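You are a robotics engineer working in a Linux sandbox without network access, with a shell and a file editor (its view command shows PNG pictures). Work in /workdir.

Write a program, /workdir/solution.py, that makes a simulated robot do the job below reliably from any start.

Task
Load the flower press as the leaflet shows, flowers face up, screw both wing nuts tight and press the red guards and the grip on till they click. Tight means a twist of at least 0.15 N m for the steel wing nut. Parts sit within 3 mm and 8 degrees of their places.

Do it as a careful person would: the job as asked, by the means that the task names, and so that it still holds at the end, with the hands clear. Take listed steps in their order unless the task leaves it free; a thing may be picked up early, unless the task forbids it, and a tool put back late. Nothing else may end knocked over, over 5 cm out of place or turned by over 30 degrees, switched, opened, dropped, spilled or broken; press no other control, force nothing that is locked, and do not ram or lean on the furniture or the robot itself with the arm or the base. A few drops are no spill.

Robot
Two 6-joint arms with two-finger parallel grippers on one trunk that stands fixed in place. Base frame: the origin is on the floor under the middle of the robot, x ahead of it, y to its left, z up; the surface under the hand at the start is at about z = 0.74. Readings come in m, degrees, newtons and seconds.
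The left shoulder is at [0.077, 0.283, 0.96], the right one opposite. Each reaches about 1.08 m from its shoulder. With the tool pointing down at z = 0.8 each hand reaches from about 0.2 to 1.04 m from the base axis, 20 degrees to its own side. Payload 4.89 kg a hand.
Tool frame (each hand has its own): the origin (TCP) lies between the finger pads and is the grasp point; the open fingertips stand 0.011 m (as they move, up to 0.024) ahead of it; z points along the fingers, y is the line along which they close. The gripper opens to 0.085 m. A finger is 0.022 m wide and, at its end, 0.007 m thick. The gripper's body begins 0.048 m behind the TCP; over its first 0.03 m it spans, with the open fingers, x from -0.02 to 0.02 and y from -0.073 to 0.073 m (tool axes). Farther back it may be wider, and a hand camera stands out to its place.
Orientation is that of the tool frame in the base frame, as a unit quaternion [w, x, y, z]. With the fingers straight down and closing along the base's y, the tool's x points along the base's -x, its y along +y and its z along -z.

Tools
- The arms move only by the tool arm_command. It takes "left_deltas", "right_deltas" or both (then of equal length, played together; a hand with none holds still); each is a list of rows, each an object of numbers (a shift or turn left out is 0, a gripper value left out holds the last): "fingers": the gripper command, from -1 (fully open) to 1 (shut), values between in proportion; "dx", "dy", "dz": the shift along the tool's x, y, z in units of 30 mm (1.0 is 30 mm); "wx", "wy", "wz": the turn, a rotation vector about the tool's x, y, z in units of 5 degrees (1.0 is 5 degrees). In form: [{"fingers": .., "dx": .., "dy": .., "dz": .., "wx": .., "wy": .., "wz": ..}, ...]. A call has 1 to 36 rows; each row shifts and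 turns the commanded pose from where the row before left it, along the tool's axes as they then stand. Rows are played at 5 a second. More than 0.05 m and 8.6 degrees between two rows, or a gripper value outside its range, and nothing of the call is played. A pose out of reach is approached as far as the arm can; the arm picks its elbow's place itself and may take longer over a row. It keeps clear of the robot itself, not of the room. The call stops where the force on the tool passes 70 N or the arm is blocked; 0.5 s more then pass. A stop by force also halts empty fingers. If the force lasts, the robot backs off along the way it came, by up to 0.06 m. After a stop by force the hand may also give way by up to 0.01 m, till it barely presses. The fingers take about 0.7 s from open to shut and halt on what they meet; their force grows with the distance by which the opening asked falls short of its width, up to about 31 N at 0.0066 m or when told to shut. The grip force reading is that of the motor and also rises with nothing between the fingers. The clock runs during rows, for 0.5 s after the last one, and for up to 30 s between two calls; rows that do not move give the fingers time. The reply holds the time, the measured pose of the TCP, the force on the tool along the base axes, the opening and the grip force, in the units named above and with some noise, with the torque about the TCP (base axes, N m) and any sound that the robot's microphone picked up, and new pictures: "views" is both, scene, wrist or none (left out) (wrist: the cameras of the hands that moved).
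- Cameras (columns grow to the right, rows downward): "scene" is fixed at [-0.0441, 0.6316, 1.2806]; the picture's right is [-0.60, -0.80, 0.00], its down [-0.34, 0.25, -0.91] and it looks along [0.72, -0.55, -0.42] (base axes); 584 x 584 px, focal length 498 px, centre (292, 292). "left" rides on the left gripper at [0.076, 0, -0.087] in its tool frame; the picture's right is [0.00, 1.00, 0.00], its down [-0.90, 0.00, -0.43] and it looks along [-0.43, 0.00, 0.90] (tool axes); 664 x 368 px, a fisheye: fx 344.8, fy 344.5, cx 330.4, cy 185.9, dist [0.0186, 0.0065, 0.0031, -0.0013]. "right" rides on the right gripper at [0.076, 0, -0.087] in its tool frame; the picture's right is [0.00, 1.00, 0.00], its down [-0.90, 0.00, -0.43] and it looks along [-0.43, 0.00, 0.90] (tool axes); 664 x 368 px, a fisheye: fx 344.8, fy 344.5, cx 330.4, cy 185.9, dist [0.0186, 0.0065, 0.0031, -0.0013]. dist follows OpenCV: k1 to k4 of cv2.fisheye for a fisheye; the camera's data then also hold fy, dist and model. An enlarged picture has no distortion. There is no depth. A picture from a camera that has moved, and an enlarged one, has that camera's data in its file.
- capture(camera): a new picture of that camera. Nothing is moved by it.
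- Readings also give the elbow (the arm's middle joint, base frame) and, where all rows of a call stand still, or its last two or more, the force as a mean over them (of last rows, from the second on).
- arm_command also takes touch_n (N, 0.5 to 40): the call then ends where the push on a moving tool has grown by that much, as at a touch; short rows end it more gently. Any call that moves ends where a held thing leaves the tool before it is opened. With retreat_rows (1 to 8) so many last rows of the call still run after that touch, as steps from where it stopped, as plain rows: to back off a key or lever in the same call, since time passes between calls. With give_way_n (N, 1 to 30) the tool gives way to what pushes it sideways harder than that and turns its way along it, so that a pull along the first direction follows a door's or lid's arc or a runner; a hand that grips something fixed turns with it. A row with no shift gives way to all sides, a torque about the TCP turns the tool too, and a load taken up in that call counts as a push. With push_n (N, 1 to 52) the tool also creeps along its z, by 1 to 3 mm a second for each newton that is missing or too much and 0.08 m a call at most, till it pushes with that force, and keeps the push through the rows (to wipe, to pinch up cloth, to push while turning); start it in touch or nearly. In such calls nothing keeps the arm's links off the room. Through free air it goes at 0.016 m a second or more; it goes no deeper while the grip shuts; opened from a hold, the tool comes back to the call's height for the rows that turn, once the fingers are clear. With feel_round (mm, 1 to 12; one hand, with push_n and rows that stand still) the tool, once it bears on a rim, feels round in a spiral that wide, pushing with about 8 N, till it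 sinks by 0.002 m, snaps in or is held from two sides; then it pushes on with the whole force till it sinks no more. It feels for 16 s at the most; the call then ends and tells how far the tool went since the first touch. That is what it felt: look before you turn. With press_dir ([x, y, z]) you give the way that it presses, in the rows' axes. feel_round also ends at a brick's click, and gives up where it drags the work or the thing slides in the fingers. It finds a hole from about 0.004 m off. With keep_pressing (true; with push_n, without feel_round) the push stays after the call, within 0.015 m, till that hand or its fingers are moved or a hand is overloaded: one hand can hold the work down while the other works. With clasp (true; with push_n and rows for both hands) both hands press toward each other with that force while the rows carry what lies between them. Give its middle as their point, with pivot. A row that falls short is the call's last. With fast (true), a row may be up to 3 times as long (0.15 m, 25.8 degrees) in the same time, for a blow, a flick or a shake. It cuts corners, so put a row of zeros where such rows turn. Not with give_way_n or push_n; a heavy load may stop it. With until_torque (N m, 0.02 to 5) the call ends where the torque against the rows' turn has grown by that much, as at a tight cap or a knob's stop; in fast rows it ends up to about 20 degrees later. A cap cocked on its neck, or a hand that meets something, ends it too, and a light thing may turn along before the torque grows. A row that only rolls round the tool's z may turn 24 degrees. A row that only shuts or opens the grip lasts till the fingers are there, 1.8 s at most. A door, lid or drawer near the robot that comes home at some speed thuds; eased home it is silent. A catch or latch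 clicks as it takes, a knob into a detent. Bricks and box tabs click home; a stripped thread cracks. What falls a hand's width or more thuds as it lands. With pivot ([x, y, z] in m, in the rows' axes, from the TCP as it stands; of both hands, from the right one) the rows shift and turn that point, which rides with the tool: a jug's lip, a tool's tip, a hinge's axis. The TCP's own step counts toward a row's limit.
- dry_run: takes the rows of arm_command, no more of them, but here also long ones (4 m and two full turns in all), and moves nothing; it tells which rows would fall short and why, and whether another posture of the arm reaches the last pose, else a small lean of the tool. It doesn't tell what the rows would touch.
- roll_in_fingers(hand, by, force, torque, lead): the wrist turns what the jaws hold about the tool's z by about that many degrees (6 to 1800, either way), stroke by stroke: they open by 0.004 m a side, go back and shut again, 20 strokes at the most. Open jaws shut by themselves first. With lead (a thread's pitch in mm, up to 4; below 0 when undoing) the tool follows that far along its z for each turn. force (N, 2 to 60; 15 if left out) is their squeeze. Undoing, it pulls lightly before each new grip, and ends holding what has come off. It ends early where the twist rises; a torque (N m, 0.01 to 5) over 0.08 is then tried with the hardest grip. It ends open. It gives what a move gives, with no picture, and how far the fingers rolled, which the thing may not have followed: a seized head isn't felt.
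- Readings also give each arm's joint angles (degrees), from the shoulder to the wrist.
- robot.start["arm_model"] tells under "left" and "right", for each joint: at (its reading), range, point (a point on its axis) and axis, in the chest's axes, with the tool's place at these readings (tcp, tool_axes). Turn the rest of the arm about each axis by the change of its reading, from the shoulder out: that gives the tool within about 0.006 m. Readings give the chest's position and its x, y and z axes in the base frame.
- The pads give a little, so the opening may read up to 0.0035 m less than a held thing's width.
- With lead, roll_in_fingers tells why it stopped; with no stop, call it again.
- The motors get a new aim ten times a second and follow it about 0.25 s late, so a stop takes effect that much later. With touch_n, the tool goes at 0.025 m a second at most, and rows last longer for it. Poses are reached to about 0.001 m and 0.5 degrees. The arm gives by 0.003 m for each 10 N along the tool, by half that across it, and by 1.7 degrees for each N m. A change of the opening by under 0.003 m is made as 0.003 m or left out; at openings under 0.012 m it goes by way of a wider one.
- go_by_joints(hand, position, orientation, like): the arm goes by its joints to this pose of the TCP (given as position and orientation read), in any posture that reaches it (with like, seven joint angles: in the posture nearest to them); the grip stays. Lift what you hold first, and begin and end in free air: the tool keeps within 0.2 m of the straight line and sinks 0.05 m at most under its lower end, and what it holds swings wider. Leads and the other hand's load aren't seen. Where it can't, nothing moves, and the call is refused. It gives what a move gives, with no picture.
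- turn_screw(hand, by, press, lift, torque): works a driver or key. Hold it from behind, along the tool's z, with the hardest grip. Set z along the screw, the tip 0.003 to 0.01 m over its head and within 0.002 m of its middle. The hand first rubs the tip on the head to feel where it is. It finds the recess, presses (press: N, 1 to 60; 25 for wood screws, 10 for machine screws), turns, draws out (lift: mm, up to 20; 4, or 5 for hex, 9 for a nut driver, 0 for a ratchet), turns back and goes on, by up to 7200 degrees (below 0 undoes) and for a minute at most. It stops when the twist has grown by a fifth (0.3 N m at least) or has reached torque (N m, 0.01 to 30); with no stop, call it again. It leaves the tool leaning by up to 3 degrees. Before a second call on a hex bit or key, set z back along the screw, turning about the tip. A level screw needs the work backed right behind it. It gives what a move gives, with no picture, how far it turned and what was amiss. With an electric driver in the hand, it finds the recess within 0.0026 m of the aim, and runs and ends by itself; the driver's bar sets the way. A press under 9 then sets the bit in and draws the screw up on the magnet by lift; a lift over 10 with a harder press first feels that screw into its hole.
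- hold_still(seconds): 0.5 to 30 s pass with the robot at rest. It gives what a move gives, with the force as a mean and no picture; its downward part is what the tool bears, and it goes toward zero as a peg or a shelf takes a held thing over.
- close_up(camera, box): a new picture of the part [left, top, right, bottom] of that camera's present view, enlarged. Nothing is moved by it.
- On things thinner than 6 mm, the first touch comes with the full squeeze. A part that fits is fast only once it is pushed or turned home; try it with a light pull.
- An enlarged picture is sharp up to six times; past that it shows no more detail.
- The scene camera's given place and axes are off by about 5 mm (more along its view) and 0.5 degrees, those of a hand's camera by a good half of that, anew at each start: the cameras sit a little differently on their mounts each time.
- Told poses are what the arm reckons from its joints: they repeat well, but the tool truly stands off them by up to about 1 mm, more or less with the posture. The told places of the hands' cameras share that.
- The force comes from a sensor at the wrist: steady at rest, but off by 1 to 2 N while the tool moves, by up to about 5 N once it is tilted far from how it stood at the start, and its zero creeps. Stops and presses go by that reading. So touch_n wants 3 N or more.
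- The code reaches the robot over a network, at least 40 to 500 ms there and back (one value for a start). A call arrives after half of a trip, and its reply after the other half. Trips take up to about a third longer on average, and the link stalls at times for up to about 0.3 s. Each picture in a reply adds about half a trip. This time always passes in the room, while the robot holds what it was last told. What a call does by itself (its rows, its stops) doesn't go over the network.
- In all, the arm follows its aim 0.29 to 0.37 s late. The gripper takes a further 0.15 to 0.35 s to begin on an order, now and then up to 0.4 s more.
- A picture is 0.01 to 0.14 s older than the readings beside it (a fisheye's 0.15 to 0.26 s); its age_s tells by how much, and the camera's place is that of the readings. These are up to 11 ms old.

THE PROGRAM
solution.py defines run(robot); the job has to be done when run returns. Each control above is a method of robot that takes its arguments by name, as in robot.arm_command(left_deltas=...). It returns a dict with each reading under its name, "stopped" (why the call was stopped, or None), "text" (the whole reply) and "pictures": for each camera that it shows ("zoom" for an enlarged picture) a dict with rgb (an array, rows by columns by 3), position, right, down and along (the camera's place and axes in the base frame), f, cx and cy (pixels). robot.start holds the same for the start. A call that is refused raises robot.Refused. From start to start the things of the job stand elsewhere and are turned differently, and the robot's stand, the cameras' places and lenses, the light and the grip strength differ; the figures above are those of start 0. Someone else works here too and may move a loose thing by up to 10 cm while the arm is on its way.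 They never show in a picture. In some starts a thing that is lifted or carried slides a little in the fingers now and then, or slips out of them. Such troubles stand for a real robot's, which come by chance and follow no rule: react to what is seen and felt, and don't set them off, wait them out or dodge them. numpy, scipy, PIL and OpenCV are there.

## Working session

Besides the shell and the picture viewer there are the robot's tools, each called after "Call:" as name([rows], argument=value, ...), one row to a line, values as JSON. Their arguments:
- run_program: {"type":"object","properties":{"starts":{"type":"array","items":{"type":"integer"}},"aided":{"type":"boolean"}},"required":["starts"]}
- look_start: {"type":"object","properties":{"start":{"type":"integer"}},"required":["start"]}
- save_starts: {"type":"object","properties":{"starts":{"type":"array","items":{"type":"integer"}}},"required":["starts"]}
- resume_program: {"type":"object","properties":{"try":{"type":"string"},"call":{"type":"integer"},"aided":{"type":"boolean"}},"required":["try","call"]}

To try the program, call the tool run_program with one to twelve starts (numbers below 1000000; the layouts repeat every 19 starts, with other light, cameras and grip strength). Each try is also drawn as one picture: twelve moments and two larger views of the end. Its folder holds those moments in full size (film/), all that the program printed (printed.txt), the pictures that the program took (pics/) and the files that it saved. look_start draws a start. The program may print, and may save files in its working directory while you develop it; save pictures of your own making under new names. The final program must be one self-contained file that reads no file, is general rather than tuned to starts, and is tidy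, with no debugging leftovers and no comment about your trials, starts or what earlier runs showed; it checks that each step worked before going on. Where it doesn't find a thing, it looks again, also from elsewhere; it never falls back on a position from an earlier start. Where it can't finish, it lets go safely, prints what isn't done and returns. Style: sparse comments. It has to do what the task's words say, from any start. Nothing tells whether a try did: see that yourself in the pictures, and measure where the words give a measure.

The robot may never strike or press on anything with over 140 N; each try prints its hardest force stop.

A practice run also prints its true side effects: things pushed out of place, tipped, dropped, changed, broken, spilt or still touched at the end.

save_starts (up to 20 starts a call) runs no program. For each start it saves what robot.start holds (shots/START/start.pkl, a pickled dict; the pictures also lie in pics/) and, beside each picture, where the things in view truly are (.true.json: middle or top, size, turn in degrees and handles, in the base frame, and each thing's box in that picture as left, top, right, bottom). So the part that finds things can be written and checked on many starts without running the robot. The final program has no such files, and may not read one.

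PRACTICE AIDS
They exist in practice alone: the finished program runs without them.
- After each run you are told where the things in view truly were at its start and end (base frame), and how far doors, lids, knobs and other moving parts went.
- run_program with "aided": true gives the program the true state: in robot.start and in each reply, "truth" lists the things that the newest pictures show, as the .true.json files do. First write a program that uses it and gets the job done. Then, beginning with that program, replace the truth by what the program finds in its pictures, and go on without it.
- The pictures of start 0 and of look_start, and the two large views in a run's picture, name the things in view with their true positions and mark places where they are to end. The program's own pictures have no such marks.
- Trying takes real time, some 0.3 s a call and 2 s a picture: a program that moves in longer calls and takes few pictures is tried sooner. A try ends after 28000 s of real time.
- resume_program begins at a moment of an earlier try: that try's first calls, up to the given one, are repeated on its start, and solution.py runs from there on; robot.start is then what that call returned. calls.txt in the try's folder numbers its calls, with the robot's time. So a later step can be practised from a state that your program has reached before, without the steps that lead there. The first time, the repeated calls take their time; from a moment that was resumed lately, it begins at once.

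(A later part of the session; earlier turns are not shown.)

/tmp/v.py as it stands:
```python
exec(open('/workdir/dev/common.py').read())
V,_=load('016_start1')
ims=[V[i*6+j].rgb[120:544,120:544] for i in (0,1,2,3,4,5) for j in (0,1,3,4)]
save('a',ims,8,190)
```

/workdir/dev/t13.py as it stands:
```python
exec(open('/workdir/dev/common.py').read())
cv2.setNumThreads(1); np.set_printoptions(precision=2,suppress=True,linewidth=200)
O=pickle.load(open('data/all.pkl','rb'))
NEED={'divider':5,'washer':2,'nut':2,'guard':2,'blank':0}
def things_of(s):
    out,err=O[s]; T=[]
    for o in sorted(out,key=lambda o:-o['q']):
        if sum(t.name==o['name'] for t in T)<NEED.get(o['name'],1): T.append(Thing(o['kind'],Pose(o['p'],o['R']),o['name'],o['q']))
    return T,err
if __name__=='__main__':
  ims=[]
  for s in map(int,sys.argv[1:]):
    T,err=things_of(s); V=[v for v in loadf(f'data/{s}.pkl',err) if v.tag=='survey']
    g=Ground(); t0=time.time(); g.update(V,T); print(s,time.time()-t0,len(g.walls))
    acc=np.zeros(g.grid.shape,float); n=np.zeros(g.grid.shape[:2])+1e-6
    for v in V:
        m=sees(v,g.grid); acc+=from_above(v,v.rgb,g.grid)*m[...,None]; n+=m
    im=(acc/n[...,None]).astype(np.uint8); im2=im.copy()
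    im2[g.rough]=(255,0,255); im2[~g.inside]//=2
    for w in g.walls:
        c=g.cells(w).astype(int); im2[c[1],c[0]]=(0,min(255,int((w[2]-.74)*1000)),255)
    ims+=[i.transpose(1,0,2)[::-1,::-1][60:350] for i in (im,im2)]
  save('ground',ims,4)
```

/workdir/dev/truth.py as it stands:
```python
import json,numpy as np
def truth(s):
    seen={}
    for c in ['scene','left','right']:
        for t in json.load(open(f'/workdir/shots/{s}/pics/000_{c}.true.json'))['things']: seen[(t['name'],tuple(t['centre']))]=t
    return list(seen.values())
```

```bash
cd /workdir; ls runs | tail -8; grep -n "tighten" runs/039_start11/log.txt runs/039_start14/log.txt; awk '/> tighten/{c++} c==1' runs/039_start11/log.txt | head -60 | cut -c1-230
```

```text
038_start35
038_start36
038_start37
039_start11
039_start14
040_start14
041_start14
042_start14
runs/039_start11/log.txt:286: 832.2 #410  > tighten nut@-61,76 0
runs/039_start11/log.txt:319:1113.2 #502  = tighten True
runs/039_start11/log.txt:372:1264.2 #569  > tighten nut@61,76 0
runs/039_start11/log.txt:406:1556.8 #663  = tighten True
runs/039_start14/log.txt:468:1345.9 #645  > tighten nut@-61,76 0
runs/039_start14/log.txt:524:1775.3 #785  = tighten False
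runs/039_start14/log.txt:525:1775.3 #785  > tighten nut@-61,76 1
runs/039_start14/log.txt:538:1854.0 #820  = tighten True
runs/039_start14/log.txt:573:1940.8 #862  > tighten nut@61,76 0
runs/039_start14/log.txt:616:2298.2 #1003  = tighten True
 832.2 #410  > tighten nut@-61,76 0
 848.1 #416   ~ fit_press fit [v129] q0.71 d [-0.26 -0.22 -0.54] rot [ 0. -0. -0.]
 864.8 #422   . l {'until_torque': 0.25} [691.1 -36.5 836.5] F [0.1, 0.1, 0.5] M [0.01, 0.03, 0.02] w 0.0188
 865.7 #423   . l {'until_torque': 0.25} [691.1 -36.5 836.5] F [0.1, -0.1, 0.2] M [0.02, 0.04, 0.02] w 0.0188
 882.1 #427   . l {'until_torque': 0.25} [691.4 -36.2 836.4] F [-0.1, -0.5, 0.1] M [0.08, -0.04, 0.02] w 0.0182
 883.1 #428   . l {'until_torque': 0.25} [691.4 -36.2 836.4] F [0.1, -0.6, 0.0] M [0.11, 0.0, 0.03] w 0.0182
 899.5 #432   . l {'until_torque': 0.25} [691.3 -36.5 836.5] F [0.0, -1.2, -0.1] M [0.14, 0.0, 0.03] w 0.0182
 900.5 #433   . l {'until_torque': 0.25} [691.3 -36.5 836.5] F [0.1, -0.9, -0.2] M [0.1, 0.02, 0.03] w 0.0182
 916.9 #437   . l {'until_torque': 0.25} [691.  -36.2 836.3] F [-0.5, -1.3, -0.1] M [0.19, -0.1, 0.03] w 0.0185
 917.8 #438   . l {'until_torque': 0.25} [691.1 -36.3 836.2] F [-0.4, -1.1, -0.1] M [0.17, -0.08, 0.01] w 0.0185
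 934.2 #442   . l {'until_torque': 0.25} [691.2 -36.1 836.4] F [0.0, -1.3, -0.2] M [0.19, -0.02, 0.02] w 0.0188
 935.2 #443   . l {'until_torque': 0.25} [691.2 -36.1 836.4] F [0.0, -1.4, -0.3] M [0.2, -0.04, 0.03] w 0.0188
 951.6 #447   . l {'until_torque': 0.25} [691.2 -36.  836.4] F [0.1, -0.6, 0.4] M [0.09, -0.01, 0.03] w 0.0182
 952.5 #448   . l {'until_torque': 0.25} [691.2 -36.  836.4] F [-0.1, -0.9, 0.6] M [0.11, -0.03, 0.02] w 0.0182
 968.9 #452   . l {'until_torque': 0.25} [691.6 -36.1 836.7] F [0.4, -0.8, -0.1] M [0.1, 0.05, 0.01] w 0.0182
 969.9 #453   . l {'until_torque': 0.25} [691.6 -36.1 836.7] F [0.4, -0.8, -0.1] M [0.1, 0.04, 0.01] w 0.0182
 986.5 #457   . l {'until_torque': 0.25} [691.3 -35.9 836.7] F [0.0, -0.6, -0.3] M [0.11, -0.01, 0.01] w 0.0185
 987.5 #458   . l {'until_torque': 0.25} [691.3 -35.9 836.7] F [0.3, -0.8, -0.3] M [0.12, 0.03, 0.0] w 0.0185
1004.1 #462   . l {'until_torque': 0.25} [691.5 -36.  836.3] F [-0.3, -1.4, -0.3] M [0.17, -0.08, 0.02] w 0.0188
1005.0 #463   . l {'until_torque': 0.25} [691.5 -36.1 836.3] F [-0.6, -1.6, -0.3] M [0.19, -0.1, 0.04] w 0.0188
1021.6 #467   . l {'until_torque': 0.25} [691.1 -36.  836.5] F [0.6, -0.7, -0.1] M [0.1, 0.06, 0.0] w 0.0182
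1022.5 #468   . l {'until_torque': 0.25} [691.1 -36.  836.5] F [0.4, -1.0, -0.2] M [0.14, 0.04, 0.01] w 0.0182
1038.9 #472   . l {'until_torque': 0.25} [691.6 -36.2 836.7] F [-0.4, -1.2, 0.5] M [0.12, -0.06, 0.04] w 0.0185
1039.9 #473   . l {'until_torque': 0.25} [691.6 -36.2 836.7] F [-0.1, -1.4, 0.2] M [0.15, -0.04, 0.02] w 0.0185
1056.7 #477   . l {'until_torque': 0.25} [691.6 -35.9 836.2] F [0.3, 0.0, 0.3] M [0.02, 0.01, 0.05] w 0.0185
1057.7 #478   . l {'until_torque': 0.25} [691.5 -35.9 836.2] F [0.2, 0.0, 0.4] M [0.03, 0.01, 0.02] w 0.0185
1069.0 #482   . l {'until_torque': 0.25} [691.4 -34.1 837. ] F [-0.4, 3.7, 0.1] M [0.03, 0.06, 0.4] w 0.0172 stopped in row 11 (left hand): the torque grew by the amount asked; the commanded pose is now the measured one
1087.9 #492     ~ fit_press fit [v130,v131] q0.28 d [ 0.43  0.26 -0.25] rot [-0.  -0.  -0.9]
1103.2 #498     ~ find_press best_of [v132,v133,v134] q0.78 d [0.23 1.28 0.01] rot [ 0.   0.  -0.1]
1113.2 #502     ~ fit_press fit [v135,v136] q0.66 d [-0.41 -0.43 -0.45] rot [-0.  0.  0.]
1113.2 #502    = press (750.3 -18.2 739.6 y12.0 t0.0)
1113.2 #502    ~ see_part best_of [v130,v131] q0.66 d [ 0.25  0.13 -0.7 ] rot [ 0.1 -1.3 95.4]
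1113.2 #502   = see_part nut(-60.8 0.2 67.9 y95.5 t1.1) q0.66
1113.2 #502  = tighten True
1113.2 #502  > load nut@61,76
1122.0 #506    ~ examine best_of [v137,v138] q0.72 d [-0.27 -0.13  1.44] rot [-3.7 -2.1  1.4]
1122.0 #506   = inspect True nut(598.4 -138.6 746.5 y-38.3 t89.6) q0.72
1122.0 #506   = detour Move[right c2.9 d6.4 drop3 to(606.4 -105.6 740.0 y0.0 t0.0)]
1122.0 #506   > take nut(598.4 -138.6 746.5 y-38.3 t89.6) q0.72 Move[right c2.9 d6.4 drop3 to(606.4 -105.6 740.0 y0.0 t0.0)]
1128.3 #509    ~ take fit [v139] q0.80 d [-0.06 -0.24  0.28] rot [ 0.3 -0.3  0.2]
1136.0 #512   ! take Trouble('the fingers did not close on the nut')
1136.0 #512  ! load Trouble('the fingers did not close on the nut')
1136.0 #512  > recover
1136.0 #512  > load nut@61,76
1144.2 #517    ~ examine best_of [v140,v141] q0.18 d [ 2.14  4.62 -4.21] rot [ -5.7  -2.8 108.6]
1144.2 #517   = inspect False nut(586.7 -138.0 741.5 y70.3 t84.2) q0.18
1144.2 #517   > look_for_lost
1164.9 #525    > search [v142,v143,v144,v145] [14]
1176.2 #529      ~ examine best_of [v146,v147] q0.73 d [ 0.37 -0.21 -1.76] rot [-8.4  4.2 -0. ]
1176.2 #529     = inspect True nut(644.6 -184.3 746.7 y-22.2 t89.3) q0.73
1176.2 #529    = things missing {}
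1185.3 #533    ~ examine best_of [v148,v149] q0.71 d [0.03 0.01 0.18] rot [-0.2 -0.8  0.1]
1185.3 #533   = inspect True nut(644.6 -184.3 746.9 y-22.1 t89.4) q0.71
1185.3 #533   = detour Move[right c2.1 d6.4 drop3 to(630.6 -99.0 740.0 y-150.0 t0.0)]
1185.3 #533   > take nut(644.6 -184.3 746.9 y-22.1 t89.4) q0.71 Move[right c2.1 d6.4 drop3 to(630.6 -99.0 740.0 y-150.0 t0.0)]
1192.1 #536    ~ take fit [v150] q0.76 d [-0.67 -1.25 -0.05] rot [ 0.3 -0.5  0.6]
1198.1 #538   = took nut(-6.3 0.0 25.4 y-89.9 t125.9) q0.71 tool (637.2 -204.3 763.8 y68 t35.8) w 0.038
1198.1 #538   > set_down right 
1203.9 #540    ~ see_load fit [v151] q0.65 d [-0.42  0.43  0.19] rot [-0.6 -0.4  0.3]
1203.9 #540    ~ see_load best_of [v151] q0.67 d [-0.7   1.2  -2.27] rot [ 0.1 -1.1  0.3]
```

```bash
cd /workdir; awk '/> tighten/{c++} c>=1' runs/039_start14/log.txt | head -90 | cut -c1-220
```

```text
1345.9 #645  > tighten nut@-61,76 0
1366.6 #652   ~ fit_press fit [v204] q0.90 d [-0.96 -0.27 -0.55] rot [ 0.   0.  -0.1]
1383.6 #658   . r {'until_torque': 0.25} [840.  -22.8 837.8] F [-0.1, 0.8, 0.4] M [-0.12, -0.06, 0.02] w 0.0184
1384.5 #659   . r {'until_torque': 0.25} [840.  -22.8 837.8] F [0.2, 0.9, 0.7] M [-0.12, 0.02, 0.01] w 0.0184
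1401.1 #663   . r {'until_torque': 0.25} [839.5 -22.  837.6] F [0.3, 1.5, -0.2] M [-0.15, -0.02, 0.01] w 0.0189
1402.1 #664   . r {'until_torque': 0.25} [839.5 -22.  837.6] F [0.6, 1.4, -0.7] M [-0.13, 0.02, 0.02] w 0.0189
1418.3 #668   . r {'until_torque': 0.25} [840.1 -22.7 837.4] F [-0.1, 1.0, 0.9] M [-0.14, -0.05, 0.02] w 0.0181
1419.3 #669   . r {'until_torque': 0.25} [840.1 -22.7 837.4] F [-0.3, 0.8, 0.6] M [-0.12, -0.08, 0.03] w 0.0181
1435.7 #673   . r {'until_torque': 0.25} [840.  -22.5 837.3] F [-0.2, 1.2, 1.0] M [-0.16, -0.07, 0.04] w 0.0184
1436.6 #674   . r {'until_torque': 0.25} [840.  -22.5 837.3] F [0.1, 1.1, 0.7] M [-0.14, -0.01, 0.04] w 0.0184
1453.2 #678   . r {'until_torque': 0.25} [839.9 -22.5 837.8] F [-0.3, 1.3, 0.2] M [-0.16, -0.05, 0.02] w 0.0184
1454.2 #679   . r {'until_torque': 0.25} [839.9 -22.5 837.8] F [-0.4, 1.4, 1.0] M [-0.18, -0.07, 0.0] w 0.0184
1470.8 #683   . r {'until_torque': 0.25} [840.1 -22.6 837.4] F [1.2, 1.4, 0.6] M [-0.18, 0.13, 0.03] w 0.0184
1471.7 #684   . r {'until_torque': 0.25} [840.1 -22.6 837.4] F [1.2, 1.3, 0.3] M [-0.17, 0.15, 0.03] w 0.0184
1488.3 #688   . r {'until_torque': 0.25} [839.9 -22.3 837.4] F [-0.2, 1.2, 0.6] M [-0.18, -0.06, 0.03] w 0.0189
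1489.2 #689   . r {'until_torque': 0.25} [839.8 -22.3 837.4] F [-0.3, 1.1, 0.1] M [-0.17, -0.06, 0.03] w 0.0189
1505.6 #693   . r {'until_torque': 0.25} [839.9 -22.6 837.9] F [-0.2, 1.1, 0.5] M [-0.15, -0.02, 0.01] w 0.0181
1506.6 #694   . r {'until_torque': 0.25} [840.  -22.5 837.9] F [-0.4, 1.1, 0.7] M [-0.19, -0.04, 0.01] w 0.0181
1523.0 #698   . r {'until_torque': 0.25} [840.1 -22.3 837.4] F [0.1, 1.5, 0.6] M [-0.21, -0.01, 0.02] w 0.0181
1523.9 #699   . r {'until_torque': 0.25} [840.1 -22.3 837.5] F [0.2, 1.5, 0.3] M [-0.2, 0.01, 0.01] w 0.0181
1540.5 #703   . r {'until_torque': 0.25} [839.9 -22.4 837.2] F [0.0, 1.2, 0.9] M [-0.17, -0.04, 0.02] w 0.0184
1541.4 #704   . r {'until_torque': 0.25} [839.9 -22.4 837.2] F [0.0, 1.1, 0.7] M [-0.15, -0.02, 0.01] w 0.0184
1557.9 #708   . r {'until_torque': 0.25} [839.9 -22.5 837.4] F [-0.8, 0.9, 0.7] M [-0.11, -0.14, 0.07] w 0.0189
1558.8 #709   . r {'until_torque': 0.25} [839.9 -22.5 837.4] F [-0.8, 0.9, 0.4] M [-0.12, -0.14, 0.05] w 0.0189
1575.1 #713   . r {'until_torque': 0.25} [840.3 -22.8 837.3] F [-0.5, 0.2, 0.7] M [-0.08, -0.06, 0.04] w 0.0184
1576.0 #714   . r {'until_torque': 0.25} [840.3 -22.8 837.3] F [-0.2, 0.2, 0.9] M [-0.09, -0.02, 0.03] w 0.0181
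1587.2 #718   . r {'until_torque': 0.25} [838.9 -23.1 837.4] F [-1.7, -0.1, -0.1] M [-0.17, 0.07, 0.35] w 0.0192 stopped in row 10 (right hand): the torque grew by the amount asked; the commanded pose is now the measured
1588.3 #719   . r {} [839.7 -22.5 838. ] F [-1.4, 1.3, 0.1] M [-0.11, -0.12, -0.02] w 0.0213 stopped in row 4 (right hand): the held thing left the tool; the commanded pose is now the measured one
1589.5 #720   . r {'until_torque': 0.25} [839.7 -23.5 837.9] F [-1.0, 0.9, -0.2] M [-0.17, -0.17, 0.09] w 0.0205 stopped in row 3 (right hand): the torque grew by the amount asked; the commanded pose is now the measured 
1590.8 #721   . r {'until_torque': 0.25} [839.8 -24.1 837.7] F [0.0, 1.3, 0.1] M [-0.25, -0.05, 0.08] w 0.0213 stopped in row 3 (right hand): the torque grew by the amount asked; the commanded pose is now the measured on
1591.9 #722   . r {'until_torque': 0.25} [840.1 -24.4 837.7] F [0.5, 1.2, 0.9] M [-0.16, -0.07, 0.09] w 0.0216 stopped in row 3 (right hand): the torque grew by the amount asked; the commanded pose is now the measured on
1593.1 #723   . r {'until_torque': 0.25} [840.1 -24.6 837.7] F [1.5, 1.4, 0.2] M [-0.28, -0.03, 0.08] w 0.0224 stopped in row 3 (right hand): the torque grew by the amount asked; the commanded pose is now the measured on
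1594.2 #724   . r {'until_torque': 0.25} [840.1 -24.9 837.6] F [-0.2, 2.0, 0.6] M [-0.21, -0.02, 0.07] w 0.0224 stopped in row 3 (right hand): the torque grew by the amount asked; the commanded pose is now the measured o
1595.5 #725   . r {'until_torque': 0.25} [840.5 -25.8 837.5] F [-1.4, 2.2, 1.2] M [-0.3, -0.13, 0.04] w 0.0232 stopped in row 3 (right hand): the torque grew by the amount asked; the commanded pose is now the measured on
1597.9 #726   . r {'until_torque': 0.25} [838.7 -26.5 837.2] F [1.5, 1.6, -0.3] M [-0.1, 0.1, -0.02] w 0.0259 stopped in row 6 (right hand): the held thing left the tool; the commanded pose is now the measured one
1602.2 #727   . r {'until_torque': 0.25} [835.4 -22.3 837.5] F [-0.5, 1.9, 0.8] M [-0.22, -0.11, -0.02] w 0.0175
1618.9 #731   . r {'until_torque': 0.25} [839.2 -21.4 837.5] F [-0.2, 1.3, 0.5] M [-0.14, -0.06, -0.02] w 0.0175
1620.0 #732   . r {'until_torque': 0.25} [839.2 -21.5 837.5] F [-0.1, 2.1, 0.4] M [-0.25, -0.03, -0.02] w 0.0175
1637.0 #736   . r {'until_torque': 0.25} [839.3 -21.8 837.1] F [-0.6, 0.6, 0.9] M [-0.04, -0.13, 0.01] w 0.0175
1637.9 #737   . r {'until_torque': 0.25} [839.2 -21.8 837.2] F [-1.0, 0.4, 0.8] M [-0.02, -0.17, 0.01] w 0.0175
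1654.5 #741   . r {'until_torque': 0.25} [839.3 -21.9 837.3] F [0.6, 1.2, -0.2] M [-0.12, 0.06, 0.0] w 0.0175
1655.5 #742   . r {'until_torque': 0.25} [839.3 -21.9 837.4] F [1.0, 1.2, 0.4] M [-0.12, 0.12, -0.01] w 0.0175
1672.2 #746   . r {'until_torque': 0.25} [839.8 -21.5 837.5] F [-0.2, 1.2, 0.3] M [-0.12, -0.04, 0.0] w 0.0181
1673.1 #747   . r {'until_torque': 0.25} [839.8 -21.5 837.6] F [-0.6, 1.2, 0.5] M [-0.11, -0.12, -0.01] w 0.0181
1689.5 #751   . r {'until_torque': 0.25} [839.2 -21.7 837.7] F [0.4, 1.2, 0.1] M [-0.12, 0.03, 0.01] w 0.0181
1690.5 #752   . r {'until_torque': 0.25} [839.2 -21.7 837.7] F [0.5, 1.1, 0.1] M [-0.12, 0.05, 0.01] w 0.0181
1706.7 #756   . r {'until_torque': 0.25} [839.3 -21.8 837.3] F [1.0, 0.6, 1.4] M [-0.03, 0.13, 0.01] w 0.0181
1707.6 #757   . r {'until_torque': 0.25} [839.3 -21.8 837.4] F [1.0, 0.8, 1.0] M [-0.05, 0.13, 0.01] w 0.0181
1723.8 #761   . r {'until_torque': 0.25} [839.2 -21.9 837.5] F [-0.5, 1.3, 0.2] M [-0.13, -0.09, 0.0] w 0.0181
1724.8 #762   . r {'until_torque': 0.25} [839.2 -21.9 837.5] F [-0.2, 1.5, 0.6] M [-0.15, -0.05, -0.02] w 0.0181
1752.8 #775     ~ fit_press fit [v205,v206] q0.20 d [-0.35 -1.21  0.01] rot [0.  0.  0.2]
1765.7 #781     ~ find_press best_of [v207,v208,v209] q0.71 d [ 0.8  -1.28  0.7 ] rot [ 0.   0.  -1.3]
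1775.3 #785     ~ fit_press fit [v210,v211] q0.65 d [-0.8   0.04  0.37] rot [-0.  -0.  -0.2]
1775.3 #785    = press (741.8 -26.4 741.1 y163.5 t0.0)
1775.3 #785    ~ see_part best_of [v205,v206] q0.59 d [ 0.54  0.87 -0.56] rot [  1.2   0.9 117.6]
1775.3 #785   = see_part nut(-61.2 -0.3 68.0 y117.6 t1.3) q0.59
1775.3 #785  = tighten False
1775.3 #785  > tighten nut@-61,76 1
1784.2 #789     ~ fit_press fit [v212,v213] q0.75 d [0.06 0.2  0.31] rot [ 0.  -0.   0.1]
1784.2 #789    = press (741.9 -26.1 741.4 y163.6 t0.0)
1784.2 #789    ~ see_part best_of [v212,v213] q0.61 d [-0.3  -0.44  0.05] rot [-0.6 -0.8 -0.1]
1784.2 #789   = see_part nut(-61.1 0.3 68.1 y117.5 t0.9) q0.61
1798.3 #794   ~ fit_press fit [v214] q0.65 d [-0.46 -0.45 -0.45] rot [ 0.  -0.  -0.3]
1810.3 #800   . r {'until_torque': 0.25} [798.9 -42.7 837.7] F [-1.4, -1.1, 1.0] M [-0.05, -0.03, 0.44] w 0.0197 stopped in row 12 (right hand): the torque grew by the amount asked; the commanded pose is now the measured
1828.9 #810     ~ fit_press fit [v215,v216] q0.35 d [0.13 0.01 0.36] rot [-0.   0.  -1.9]
1844.2 #816     ~ find_press best_of [v217,v218,v219] q0.72 d [ 0.04 -1.22  0.44] rot [ 0.   0.  -0.1]
1854.0 #820     ~ fit_press fit [v220,v221] q0.74 d [-0.46 -0.01  0.69] rot [-0.  -0.  -0.1]
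1854.0 #820    = press (742.5 -24.3 741.1 y158.9 t0.0)
1854.0 #820    ~ see_part best_of [v215,v216] q0.63 d [-0.12  0.52  0.25] rot [ -0.7   0.3 117.6]
1854.0 #820   = see_part nut(-60.9 -0.1 68.9 y117.6 t0.7) q0.63
1854.0 #820  = tighten True
1854.0 #820  > load nut@61,76
1867.9 #826    ~ examine best_of [v222,v223] q0.68 d [ 0.3  -0.39  1.69] rot [ -2.  -10.3   1.2]
1867.9 #826   = inspect True nut(574.9 -524.8 748.0 y55.1 t81.6) q0.68
1867.9 #826   = detour Move[right c2.4 d6.5 drop2 to(601.0 -266.1 740.0 y90.0 t0.0)]
1867.9 #826   > take nut(574.9 -524.8 748.0 y55.1 t81.6) q0.68 Move[right c2.4 d6.5 drop2 to(601.0 -266.1 740.0 y90.0 t0.0)]
1873.2 #829    ~ take fit [v224] q0.50 d [-0.14 -0.04 -0.  ] rot [-0.   0.  -1.6]
1879.1 #831   = took nut(1.8 -0.0 28.8 y89.8 t143.6) q0.68 tool (590.9 -539.3 767.0 y-35 t45.3) w 0.0375
1879.1 #831   > set_down right 
1883.7 #833    ~ see_load fit [v225] q0.62 d [ 0.52 -0.31  0.04] rot [ 0.4  6.5 -0.2]
1883.7 #833    ~ see_load best_of [v225] q0.60 d [ 5.69 -0.3  -1.99] rot [0.5 2.2 0.6]
1887.1 #834    . r {'touch_n': 4} [ 583.2 -264.8  764.4] F [-1.8, 2.8, 1.4] M [-0.22, -0.18, -0.26] w 0.0375 stopped in row 13 (right hand): the force on the tool changed by as much as was asked; the commanded pose now l
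1889.6 #836    = release nut(601.0 -266.5 742.2 y89.7 t0.3) q0.68 rel (44.8 276.9 1.0 y-69.2 t0.3) tool (583.2 -266.0 764.4 y-0 t43.0)
1889.6 #836   = set_down nut(601.0 -266.5 742.2 y89.7 t0.3) q0.68
1889.6 #836  = load False
1889.6 #836  > load nut@61,76
1898.0 #841    ~ examine best_of [v226,v227] q0.65 d [2.49 0.21 1.45] rot [ 0.3  0.3 -4.5]
1898.0 #841   = inspect True nut(603.4 -265.9 741.5 y85.5 t0.4) q0.65
1898.0 #841   > take nut(603.4 -265.9 741.5 y85.5 t0.4) q0.65 Move[right c0.1 d6.5 drop0 to(685.6 -2.4 817.1 y143.9 t0.0)]
1902.7 #844    ~ take fit [v228] q0.70 d [0.11 0.24 0.16] rot [ 0.   0.  -0.5]
```

```bash
cd /workdir; for s in 11 14; do awk '/> load guard/{c++} c>=1' runs/039_start$s/log.txt | grep -v "~ fit_press\|= press" | cut -c1-200 | head -75; echo ======; done
```

```text
1556.8 #663  > load guard@-61,94
1572.4 #669    ~ examine best_of [v167,v168] q0.48 d [ 0.51 -0.5  -2.05] rot [ 40.7 102.4 101.1]
1572.4 #669   = inspect True guard(645.0 -140.6 745.5 y136.4 t91.2) q0.48
1572.4 #669   = detour Move[right c2.1 d4.4 drop0 to(695.2 -93.7 747.0 y-90.0 t90.0)]
1572.4 #669   > take guard(645.0 -140.6 745.5 y136.4 t91.2) q0.48 Move[right c2.1 d4.4 drop0 to(695.2 -93.7 747.0 y-90.0 t90.0)]
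1577.2 #672    ~ take fit [v169] q0.61 d [-1.    0.26  0.02] rot [ 0.1 -0.1  0.1]
1582.5 #674   = took guard(-10.4 0.0 21.6 y-90.4 t88.6) q0.48 tool (652.6 -134.4 767.2 y-134 t0.5) w 0.0135
1582.5 #674   > set_down right 
1587.9 #676    ~ see_load fit [v170] q0.65 d [ 0.03 -0.03 -0.26] rot [-0.  -1.8  0.2]
1587.9 #676    ~ see_load best_of [v170] q0.61 d [ 2.96  0.03 -5.71] rot [-2.9 14.2 -1.3]
1590.7 #677    . r {'touch_n': 4} [689.1 -95.4 775.4] F [0.7, -0.8, 0.4] M [0.06, 0.11, 0.01] w 0.0135 stopped in row 10 (right hand): the force on the tool changed by as much as was asked; the comman
1593.2 #679    = release guard(697.8 -94.5 753.3 y-90.2 t90.2) q0.48 rel (-61.1 -72.1 13.3 y-96.1 t90.2) tool (688.7 -94.0 776.4 y-1 t3.0)
1593.2 #679   = set_down guard(697.8 -94.5 753.3 y-90.2 t90.2) q0.48
1593.2 #679  = load False
1593.2 #679  > load guard@-61,94
1602.7 #684    ~ examine best_of [v171,v172] q0.72 d [-0.59 -1.13  1.14] rot [-69.4  69.   69.2]
1602.7 #684   = inspect True guard(686.7 -94.9 740.1 y0.0 t0.3) q0.72
1602.7 #684   > take guard(686.7 -94.9 740.1 y0.0 t0.3) q0.72 Move[right c0.1 d5.0 drop0 to(690.5 -22.7 834.5 y-24.1 t0.0)]
1606.9 #687    ~ take fit [v173] q0.79 d [-0.05  0.03 -0.15] rot [ 0.  -0.  -0.1]
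1612.2 #689   = took guard(2.4 -0.0 28.8 y-135.3 t179.7) q0.72 tool (690.3 -95.3 768.8 y45 t0.4) w 0.0139
1612.2 #689   > put_on guard@-61,94 Move[right c0.1 d5.0 drop0 to(690.5 -22.7 834.5 y-24.1 t0.0)]
1616.9 #692    ~ see_load fit [v174] q0.86 d [ 0.26  0.08 -0.25] rot [0.3 0.2 0. ]
1618.3 #694    ~ see_load fit [v175] q0.76 d [ 0.1   0.08 -0.08] rot [ 0.1 -0.  -0. ]
1623.4 #697    . r {'touch_n': 4} [692.2 -20.6 861.9] F [0.6, 0.1, 0.9] M [-0.04, 0.07, 0.03] w 0.0139 stopped in row 10 (right hand): the force on the tool changed by as much as was asked; the comman
1624.7 #698    = release guard(690.1 -20.0 832.7 y-24.4 t0.3) q0.72 rel (-61.0 0.2 93.0 y-29.8 t0.3) tool (691.9 -19.4 861.8 y20 t0.3)
1624.7 #698  = load False
1624.7 #698  > load guard@-61,94
1632.4 #703    ~ see_part best_of [v176,v177] q0.67 d [-0.13  0.17 -1.54] rot [ 0.1 -0.1  3.8]
1632.4 #703   = see_part guard(-61.1 0.2 93.0 y-26.2 t0.2) q0.67
1632.4 #703  = load True
1632.4 #703  > press_home guard@-61,94 0
1640.3 #706   . r {'touch_n': 4} [689.8 -21.1 872.7] F [0.9, -0.1, 1.2] M [-0.02, 0.15, 0.03] w 0.0 stopped in row 13 (right hand): the force on the tool changed by as much as was asked; the commanded
1642.3 #707   . r {'push_n': 12} [690.2 -20.8 872.3] F [-0.7, -0.7, 11.6] M [-0.05, 0.19, 0.02] w 0.0
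1644.2 #708   . r {'push_n': 22} [690.2 -20.7 871. ] F [-3.9, -2.9, 22.3] M [-0.07, 0.29, 0.01] w 0.0 heard: snap
1656.4 #716    ~ see_part best_of [v178,v179] q0.68 d [-0.04  0.03 -0.25] rot [ 0.   0.2 -3.6]
1656.4 #716   = see_part guard(-61.2 0.2 91.7 y-3.6 t0.2) q0.68
1656.4 #716  > load guard@61,94
1665.6 #720    ~ examine best_of [v180,v181] q0.71 d [-0.29 -0.09  0.28] rot [ 0.  -0.8  0. ]
1665.6 #720   = inspect True guard(575.1 -13.7 739.7 y0.1 t0.4) q0.71
1665.6 #720   > take guard(575.1 -13.7 739.7 y0.1 t0.4) q0.71 Move[right c0.7 d5.0 drop0 to(811.9 -9.0 834.3 y20.3 t0.0)]
1670.2 #723    ~ take fit [v182] q0.75 d [-0.01 -0.06 -0.06] rot [0.1 0.  0.1]
1675.7 #725   = took guard(-0.3 -0.0 28.4 y-180.0 t179.6) q0.71 tool (574.8 -13.5 768.0 y0 t0.2) w 0.0135
1675.7 #725   > put_on guard@61,94 Move[right c0.7 d5.0 drop0 to(811.9 -9.0 834.3 y20.3 t0.0)]
1679.3 #727    ~ see_load fit [v183] q0.84 d [ 0.36  0.14 -0.44] rot [-0.  0.  0.]
1680.7 #729    ~ see_load fit [v184] q0.82 d [-0.08  0.05  0.21] rot [ 0.  -0.1 -0. ]
1687.6 #734    . r {'touch_n': 4} [811.1 -10.1 866.4] F [1.1, -0.3, -0.2] M [0.02, 0.17, 0.02] w 0.0135 stopped in row 7 (right hand): the force on the tool changed by as much as was asked; the comman
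1694.5 #735    . r {'push_n': 8, 'feel_round': 3} [810.9 -14.4 860. ] F [-0.9, 0.1, 0.9] M [-0.07, 0.11, 0.03] w 0.0135 the right tool went since the first touch: [-0.0004, -0.0043, -0.0011] heard: sn
1695.9 #736    = release guard(811.1 -13.3 831.1 y20.4 t0.1) q0.71 rel (60.3 -4.4 91.5 y15.2 t0.1) tool (810.9 -13.6 859.7 y20 t0.4)
1695.9 #736  = load False
1695.9 #736  > load guard@61,94
1719.0 #747     ~ find_press best_of [v187,v188,v189] q0.76 d [2.7  0.41 0.3 ] rot [ 0.   0.  -1.9]
1729.7 #751    ~ see_part best_of [v185,v186] q0.73 d [-0.11  0.22 -2.91] rot [ 1.2  0.3 -1.6]
1729.7 #751   = see_part guard(60.9 0.4 91.6 y13.4 t1.3) q0.73
1729.7 #751  = load True
1729.7 #751  > press_home guard@61,94 0
1738.6 #755    ~ see_part best_of [v192,v193] q0.73 d [-0.27 -0.89 -0.35] rot [ 0.6 -0.1 -3.6]
1738.6 #755   = see_part guard(60.6 -0.4 91.7 y-3.6 t0.6) q0.73
1738.6 #755  > load grip@0,58
1752.2 #760    ~ examine best_of [v194,v195] q0.65 d [-0.44 -0.02 -0.63] rot [-2.5  0.7  0.6]
1752.2 #760   = inspect True grip(574.9 235.5 753.5 y-19.3 t90.8) q0.65
1752.2 #760   > take grip(574.9 235.5 753.5 y-19.3 t90.8) q0.65 Move[left c1.9 d7.0 drop0 to(750.5 -17.5 797.3 y19.5 t0.0)]
1759.7 #763    ~ take fit [v196] q0.88 d [ 0.14 -0.46  0.13] rot [-0.6  0.2  0.4]
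1765.4 #765   = took grip(16.0 -0.0 32.9 y91.2 t124.5) q0.65 tool (562.4 205.7 771.3 y-109 t34.7) w 0.0277
1765.4 #765   > put_on grip@0,58 Move[left c1.9 d7.0 drop0 to(750.5 -17.5 797.3 y19.5 t0.0)]
1770.2 #767    ~ see_load fit [v197] q1.00 d [ 0.48 -0.49  0.04] rot [ 1.1  0.3 -0.1]
1771.6 #769    ~ see_load fit [v198] q1.00 d [0.02 0.34 0.16] rot [0.1 0.  0. ]
1778.5 #774    . l {'touch_n': 4} [743.1  -0.7 834.6] F [2.5, -1.0, 0.6] M [0.1, 0.06, -0.1] w 0.0277 stopped in row 7 (left hand): the force on the tool changed by as much as was asked; the commanded
1783.2 #775    . l {'push_n': 8, 'feel_round': 3} [743.1  -1.  826.3] F [2.2, -0.8, 2.8] M [0.2, 0.19, -0.21] w 0.0277 the left tool went since the first touch: [0.0001, -0.0002, -0.0081] stopped in r
1784.5 #776    = release grip(750.0 -18.4 794.6 y18.5 t0.6) q0.65 rel (-0.2 -0.1 54.7 y14.5 t0.6) tool (743.0 -0.8 825.5 y-69 t57.2)
1784.5 #776  = load False
1784.5 #776  > load grip@0,58
1793.8 #781    ~ see_part best_of [v199,v200] q0.70 d [ 0.28 -0.07 -2.85] rot [-1.6 -0.3  1.5]
1793.8 #781   = see_part grip(0.4 -0.7 54.8 y16.5 t1.6) q0.70
1793.8 #781  = load True
1793.8 #781  > press_home grip@0,58 0
======
2298.2 #1003  > load guard@-61,94
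2307.9 #1007    ~ examine best_of [v241,v242] q0.71 d [-0.05 -0.14  1.1 ] rot [-1.4  0.6 -0.1]
2307.9 #1007   = inspect True guard(684.5 -102.2 741.6 y-0.1 t1.2) q0.71
2307.9 #1007   > take guard(684.5 -102.2 741.6 y-0.1 t1.2) q0.71 Move[right c0.5 d5.0 drop0 to(796.1 -53.3 835.6 y-1.8 t0.0)]
2313.1 #1010    ~ take fit [v243] q0.74 d [-0.18  0.19 -0.1 ] rot [0.4 0.5 0.1]
2318.7 #1012   = took guard(-0.6 -0.0 28.2 y-165.2 t179.1) q0.71 tool (683.5 -101.1 769.7 y15 t0.4) w 0.0135
2318.7 #1012   > put_on guard@-61,94 Move[right c0.5 d5.0 drop0 to(796.1 -53.3 835.6 y-1.8 t0.0)]
2321.6 #1014    ~ see_load fit [v244] q0.83 d [-0.08  0.66 -0.52] rot [-0.1  0.5  0. ]
2323.0 #1016    ~ see_load fit [v245] q0.82 d [ 0.28 -0.07  0.07] rot [-0.  -0.1 -0. ]
2330.0 #1021    . r {'touch_n': 4} [795.2 -52.8 868.5] F [1.0, 0.8, 0.9] M [-0.08, 0.16, -0.02] w 0.014 stopped in row 8 (right hand): the force on the tool changed by as much as was asked; the comman
2347.7 #1022    . r {'push_n': 8, 'feel_round': 3} [796.5 -52.5 863.1] F [-3.2, 1.4, 8.4] M [-0.1, 0.2, -0.02] w 0.014 the right tool went since the first touch: [0.0011, 0.0003, -0.0001]
2349.5 #1023    = release guard(796.8 -53.3 834.2 y-2.9 t0.4) q0.71 rel (-61.8 -0.3 93.0 y-150.7 t0.4) tool (796.4 -54.1 862.8 y12 t0.9)
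2349.5 #1023  = load False
2349.5 #1023  > load guard@-61,94
2360.5 #1030    ~ see_part best_of [v246,v247] q0.75 d [ 0.59  0.17 -2.56] rot [-0.1 -0.1 -4.9]
2360.5 #1030   = see_part guard(-61.4 -0.5 91.9 y-154.9 t0.2) q0.75
2360.5 #1030  = load True
2360.5 #1030  > press_home guard@-61,94 0
2368.8 #1033   . r {'touch_n': 4} [795.7 -52.6 873.7] F [-0.3, 1.3, 2.3] M [-0.13, -0.01, -0.02] w 0.0 stopped in row 13 (right hand): the force on the tool changed by as much as was asked; the comman
2370.7 #1034   . r {'push_n': 12} [796.1 -52.4 873.4] F [-2.2, 0.5, 10.9] M [-0.16, 0.04, -0.02] w 0.0
2372.7 #1035   . r {'push_n': 22} [796.6 -52.1 873. ] F [-3.9, 0.2, 22.0] M [-0.23, 0.07, -0.01] w 0.0
2374.6 #1036   . r {'push_n': 32} [796.4 -52.  872. ] F [-4.2, 0.8, 31.9] M [-0.15, 0.1, 0.0] w 0.0 heard: snap
2386.8 #1044    ~ see_part best_of [v248,v249] q0.75 d [-0.63 -0.04 -1.03] rot [ 0.1 -0.2 -1. ]
2386.8 #1044   = see_part guard(-60.9 -0.1 91.0 y-1.0 t0.3) q0.75
2386.8 #1044  > load guard@61,94
2402.4 #1050    ~ examine best_of [v250,v251] q0.69 d [-0.31 -0.08 -0.58] rot [-0.9  0.5 -0. ]
2402.4 #1050   = inspect True guard(869.1 173.4 741.2 y0.0 t0.4) q0.69
2402.4 #1050   > take guard(869.1 173.4 741.2 y0.0 t0.4) q0.69 Move[left c0.6 d5.0 drop0 to(692.7 10.9 837.3 y-1.9 t0.0)]
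2407.8 #1053    ~ take fit [v252] q0.71 d [ 0.23  0.08 -0.13] rot [ 0.2 -0.4  0. ]
2413.1 #1055   = took guard(0.4 0.0 28.2 y164.9 t179.7) q0.69 tool (869.4 173.0 769.2 y-15 t0.4) w 0.0135
2413.1 #1055   > put_on guard@61,94 Move[left c0.6 d5.0 drop0 to(692.7 10.9 837.3 y-1.9 t0.0)]
2416.7 #1057    ~ see_load fit [v253] q0.88 d [ 0.59  0.44 -0.35] rot [ 0.  -0.1 -0. ]
2418.1 #1059    ~ see_load fit [v254] q0.79 d [-0.06  0.06  0.35] rot [-0.1 -0.2 -0. ]
2424.8 #1063    = release guard(693.4 12.3 834.3 y-2.4 t0.3) q0.69 rel (61.1 -0.0 91.7 y-150.2 t0.3) tool (693.3 11.9 861.3 y-17 t0.5)
2424.8 #1063  = load False
2424.8 #1063  > load guard@61,94
2432.4 #1068    ~ see_part best_of [v255,v256] q0.68 d [-0.12  0.59 -2.47] rot [ 1.   0.8 -2.3]
2432.4 #1068   = see_part guard(61.6 -0.5 92.0 y-152.3 t1.3) q0.68
2432.4 #1068  = load True
2432.4 #1068  > press_home guard@61,94 0
2441.3 #1072    ~ see_part best_of [v257,v258] q0.67 d [-0.19 -0.27  0.73] rot [ 0.7  0.1 -5.6]
2441.3 #1072   = see_part guard(61.6 -0.2 92.7 y-5.6 t0.7) q0.67
2441.3 #1072  > load grip@0,58
2450.4 #1076    ~ examine best_of [v259,v260] q0.70 d [-0.32  0.14  1.01] rot [-0.1 -0.  -0.7]
2450.4 #1076   = inspect True grip(536.3 67.2 755.2 y93.3 t90.1) q0.70
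2450.4 #1076   > take grip(536.3 67.2 755.2 y93.3 t90.1) q0.70 Move[right c1.8 d7.0 drop0 to(745.2 -20.5 799.7 y132.8 t0.0)]
2461.1 #1080    ~ take fit [v261] q0.96 d [ 0.8  -0.04 -0.06] rot [ 0.  -0.3  0. ]
2466.6 #1082   = took grip(15.1 -0.1 35.5 y89.9 t125.2) q0.70 tool (569.8 68.9 775.4 y3 t35.1) w 0.0281
2466.6 #1082   > put_on grip@0,58 Move[right c1.8 d7.0 drop0 to(745.2 -20.5 799.7 y132.8 t0.0)]
2472.0 #1084    ~ see_load fit [v262] q1.00 d [ 0.56  0.8  -0.52] rot [-1.2  0.4  0. ]
2473.4 #1086    ~ see_load fit [v263] q0.99 d [-0.01 -0.09 -0.09] rot [-0.3  0.2  0. ]
2481.1 #1091    = release grip(743.8 -21.7 797.7 y133.6 t0.4) q0.70 rel (0.3 -0.3 55.2 y-15.1 t0.4) tool (728.7 -36.8 830.7 y43 t55.9)
2481.1 #1091  = load False
2481.1 #1091  > load grip@0,58
2490.0 #1096    ~ see_part best_of [v264,v265] q0.67 d [-0.3   0.52 -5.68] rot [-1.2 -0.2 -3.7]
2490.0 #1096   = see_part grip(0.2 0.1 51.9 y-18.7 t1.2) q0.67
2490.0 #1096  = load True
2490.0 #1096  > press_home grip@0,58 0
2498.2 #1099   . r {'touch_n': 4} [744.4 -20.4 853.9] F [0.4, 1.3, 2.6] M [-0.15, 0.06, 0.0] w 0.0 stopped in row 13 (right hand): the force on the tool changed by as much as was asked; the commanded 
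2500.2 #1100   . r {'push_n': 12} [744.7 -20.  852.6] F [-1.6, -0.2, 9.8] M [-0.08, 0.09, 0.01] w 0.0 heard: snap
2512.3 #1108    ~ see_part best_of [v266,v267] q0.67 d [-0.18  0.83 -2.95] rot [-0.3  0.5 -2.4]
2512.3 #1108   = see_part grip(1.0 -0.3 50.7 y-2.4 t0.6) q0.67
2512.3 #1108  > withdraw
2512.3 #1108   > recover
======
```

```bash
cd /workdir; cat dev/t14.py dev/common.py dev/v.py; ls data | head -50
```

```text
exec(open('/workdir/dev/t13.py').read().split("if __name__")[0])
import multiprocessing as mp
class Fake:
    start={'pictures':{'left':{},'right':{}}}
    for n,y in (('left',.5),('right',-.5)): start.update({n+'_orientation':[0,0,1,0],n+'_position':[.5,y,1.],n+'_contact_force':[0]*3,n+'_moment':[0]*3,n+'_grip_width':.085})
def desc(m,t):
    tool=t.pose*m.grasp.held.inverse(); T=m.place.pose*m.grasp.held.inverse()
    return '%s%.1f/%.0f>%.0f%s'%(m.arm.name[0],m.cost,angle(tool.R[:,2],-Z),angle(T.R[:,2],-Z),'d%d'%m.drop if m.drop>8 else '')
def job(s):
    T,err=things_of(s); V=[v for v in loadf(f'data/{s}.pkl',err) if v.tag=='survey']
    j=Job(Fake); j.press=[t for t in T if t.kind=='base'][0]; j.things=[t for t in T if t.kind!='base']; j.ground.update(V,T,True); del V
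    j.press.pose=Pose([*j.press.pose.p[:2],.74],turn(Z,heading(j.press.pose.R[:,0])))
    for t in j.things:
        tr=min(truth(s),key=lambda r:apart(r['centre'],t.middle))
        if t.kind in ('nut','guard','grip'):
            a=t.pose.R[:,2]; R=swing(a,Z if t.kind=='guard' else without(a,Z))@t.pose.R
            if t.kind=='nut': R=swing(R[:,0],without(R[:,0],Z))@R
            t.pose=Pose([*t.middle[:2],.74+{'nut':.0072,'guard':.008,'grip':.014}[t.kind]],R)*Pose(-t.shape.middle)
        else:
            if tr['tilt']<1: t.pose=Pose(t.pose.p,swing(t.pose.R[:,2],Z)@t.pose.R)
            t.pose=t.pose.shifted(Z*max(tr['centre'][2]-t.middle[2],.74-t.cloud()[:,2].min()))
    o=[]; t0=time.time(); j.inspect=lambda t:True; j.see_press=lambda:None
    def shift(t,m):
        o.append('[%s %s %.0fmm %.0fdeg]'%(t.name[:3],desc(m,t),apart(t.pose.p,m.place.pose.p)*1e3,wrap(heading(t.pose.R[:,0])-heading(m.place.pose.R[:,0]))) if t.kind in BOARDS else '[%s]'%desc(m,t)); t.pose=m.place.pose
    j.shift=shift
    try:
      for step in STEPS:
        for k in range(5):
            j.bring_press_near()
            named=[t for t in j.things if t.name==step.name]
            if not named: o.append(step.name[:3]+'-none'); break
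            t=j.choose(named,step); j.taken=(t,None); seats=j.seats(step); m=j.plan(t,seats)
            if m:
                if m.cost>1.2 or m.drop>8: o.append(step.name[:3]+':'+desc(m,t))
                j.things.remove(t); p=t.at(j.press.pose.inverse()*m.place.pose); p.step=step
                if step.name in HOME: p.pose.p[2]=HOME[step.name]*MM
                j.note(p); break
            m=j.detour(t,seats)
            if m: shift(t,m)
            else: j.clear_round(t)
        else: o.append('FAIL '+step.name)
    except Trouble as e:
        o.append('TROUBLE %s'%e)
        if 'base' in str(e):
            t=j.press; o+=['\n   handy',handy(j.arms,t),[len(list(teams(j.arms,t,x,j.space(t)))) for x in (-61,61)]]
            yaw=heading(t.pose.R[:,0]); P=j.spots(t,t.pose.p,[(abs(d)/40,turn(Z,yaw+d)) for d in range(-90,91,15)],.005,.01); o+=['spots',len(P),'handy',sum(handy(j.arms,t.at(p.pose),.008) for p in P)]
        else: o+=['\n   spots',len(j.spots(t,(t.middle+[.62,0,0])/2,[(0,np.eye(3))],.012))]
        w=HOLDS[t.kind].width; sp=j.space(); D={}
        for g in grasps(t):
            tool=t.pose*g.held.inverse()
            for a in j.arms:
                if a.strain(tool)<np.inf:
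                    b=gripper_boxes((w+10)*MM); k=(a.name[0],round(angle(tool.R[:,2],-Z)),int(np.sign(tool.R[2,0])))
                    r=(round(sp.room(a,tool,(w+10)*MM),1),round(sp.gap(tool,b[3:]),1),round(min(sp.gap(tool,b[:3]),height_of(tool,b[:3]))),round((a.joints(tool)[:,2].min()-.8)*1e3)); D[k]=max(D.get(k,(-99,)),r)
        o+=[ps(t.pose),[(k.name,(k.middle*1e3).round()) for k in j.known() if k is not t and cdist(k.cloud(),t.cloud()).min()<.02],'\n   ',' '.join('%s%d%+d:%g,%g,%g,%g'%(*k,*v) for k,v in sorted(D.items(),key=lambda kv:-kv[1][0])[:8])]
    print(s,'%.0fs'%(time.time()-t0),*(o if len(sys.argv)==1 else o[max(0,[i for i,x in enumerate(o+['TROUBLE']) if 'TROUBLE' in str(x)][0]-3):]),flush=True)
if __name__=='__main__': mp.Pool(2).map(job,list(map(int,sys.argv[1:])) or range(19),1)
import sys,pickle,glob,time
sys.path.insert(0,'/workdir')
from mont import grid
for f in sorted(glob.glob('/workdir/src/[a-h]_*.py')): exec(compile(open(f).read(),f,'exec'))
def load(run,errors=None):
    L=pickle.load(open(f'/workdir/runs/{run}/log.pkl','rb'))
    err=errors or {'left':np.zeros(6),'right':np.zeros(6)}
    out=[]
    for p in L:
        if 'rgb' not in p: p['rgb']=cv2.imdecode(p['enc'],1)
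        v=View(p,p['error'] if 'error' in p and errors is None else err[p['hand']],Pose(*p['tool']),p['opening']); v.tag=p['tag']; v.hand=p['hand']; v.pic=p; out.append(v)
    return out,err
def save(name,ims,n=1,w=None):
    if w: ims=[cv2.resize(i,None,fx=w/i.shape[1],fy=w/i.shape[1],interpolation=cv2.INTER_AREA) for i in ims]
    cv2.imwrite(f'/workdir/pics/{name}.png',grid([np.ascontiguousarray(i[:,:,::-1]) for i in ims],n))
def draw(v,shape,pose,im=None,col=(255,0,255)):
    im=v.rgb.copy() if im is None else im
    pts,n=outline(shape,pose,v)
    for u in v.project(pose(pts)): cv2.circle(im,(int(u[0]*16),int(u[1]*16)),12,col,-1,cv2.LINE_AA,4)
    return im
def crop(v,im,P,half=0.1,out=400):
    u=v.project(np.array(P)); h=int(half*v.f/((P-v.pose.p)@v.pose.R[:,2]))
    return cv2.resize(cv2.getRectSubPix(im,(2*h,2*h),(float(u[0]),float(u[1]))),(out,out),interpolation=cv2.INTER_CUBIC)
def ps(p): return '%s yaw %.2f z %s'%((p.p*1000).round(2),heading(p.R[:,0]),p.R[:,2].round(3))
def loadf(path,errors=None):
    L=pickle.load(open(path,'rb')); out=[]
    for p in L:
        p['rgb']=cv2.imdecode(p['enc'],1)
        v=View(p,p['error'] if errors is None else errors[p['hand']],Pose(*p['tool']),p['opening']); v.tag=p['tag']; v.hand=p['hand']; v.pic=p; out.append(prepare(v))
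    return out

sys.path.insert(0,'/workdir/dev')
from truth import truth
exec(open('/workdir/dev/common.py').read())
# usage: v.py run n1 n2 ...   (draws the logged fits on these views)
run=sys.argv[1]; ns=list(map(int,sys.argv[2:]))
L=pickle.load(open(f'/workdir/runs/{run}/log.pkl','rb')); F=pickle.load(open(f'/workdir/runs/{run}/fits.pkl','rb')); ims=[]
for n in ns:
    p=L[n]; p['rgb']=cv2.imdecode(p['enc'],1); v=View(p,p['error'],Pose(*p['tool']),p['opening']); im=v.rgb.copy()
    for k,(m,who,q,pts) in enumerate([f for f in F if f[0]==n]):
        for u in v.project(pts)[::2]: cv2.circle(im,(int(u[0]*16),int(u[1]*16)),16,[(255,0,255),(0,255,255),(0,255,0)][k%3],-1,cv2.LINE_AA,4)
    im=cv2.resize(im,(420,420),interpolation=cv2.INTER_AREA); cv2.putText(im,'%d %s'%(n,p['tag']),(4,14),0,.5,(255,255,0),1); ims.append(im)
    print(n,p['tag'],p['hand'],(p['tool'][0]*1e3).round(1),'lean %.0f'%angle(p['tool'][1][:,2],-Z),[(t['name'][-8:],t['centre'],t['yaw'],t['tilt']) for t in (p['truth'] or []) if any(w in t['name'] for w in __import__('os').environ.get('T','zzz').split(','))])
save('v',ims,min(3,len(ims)))
0.pkl
1.pkl
10.pkl
11.pkl
12.pkl
13.pkl
14.pkl
15.pkl
16.pkl
17.pkl
18.pkl
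2.pkl
3.pkl
4.pkl
5.pkl
6.pkl
7.pkl
8.pkl
9.pkl
all.pkl
plates.pkl
small.pkl
```

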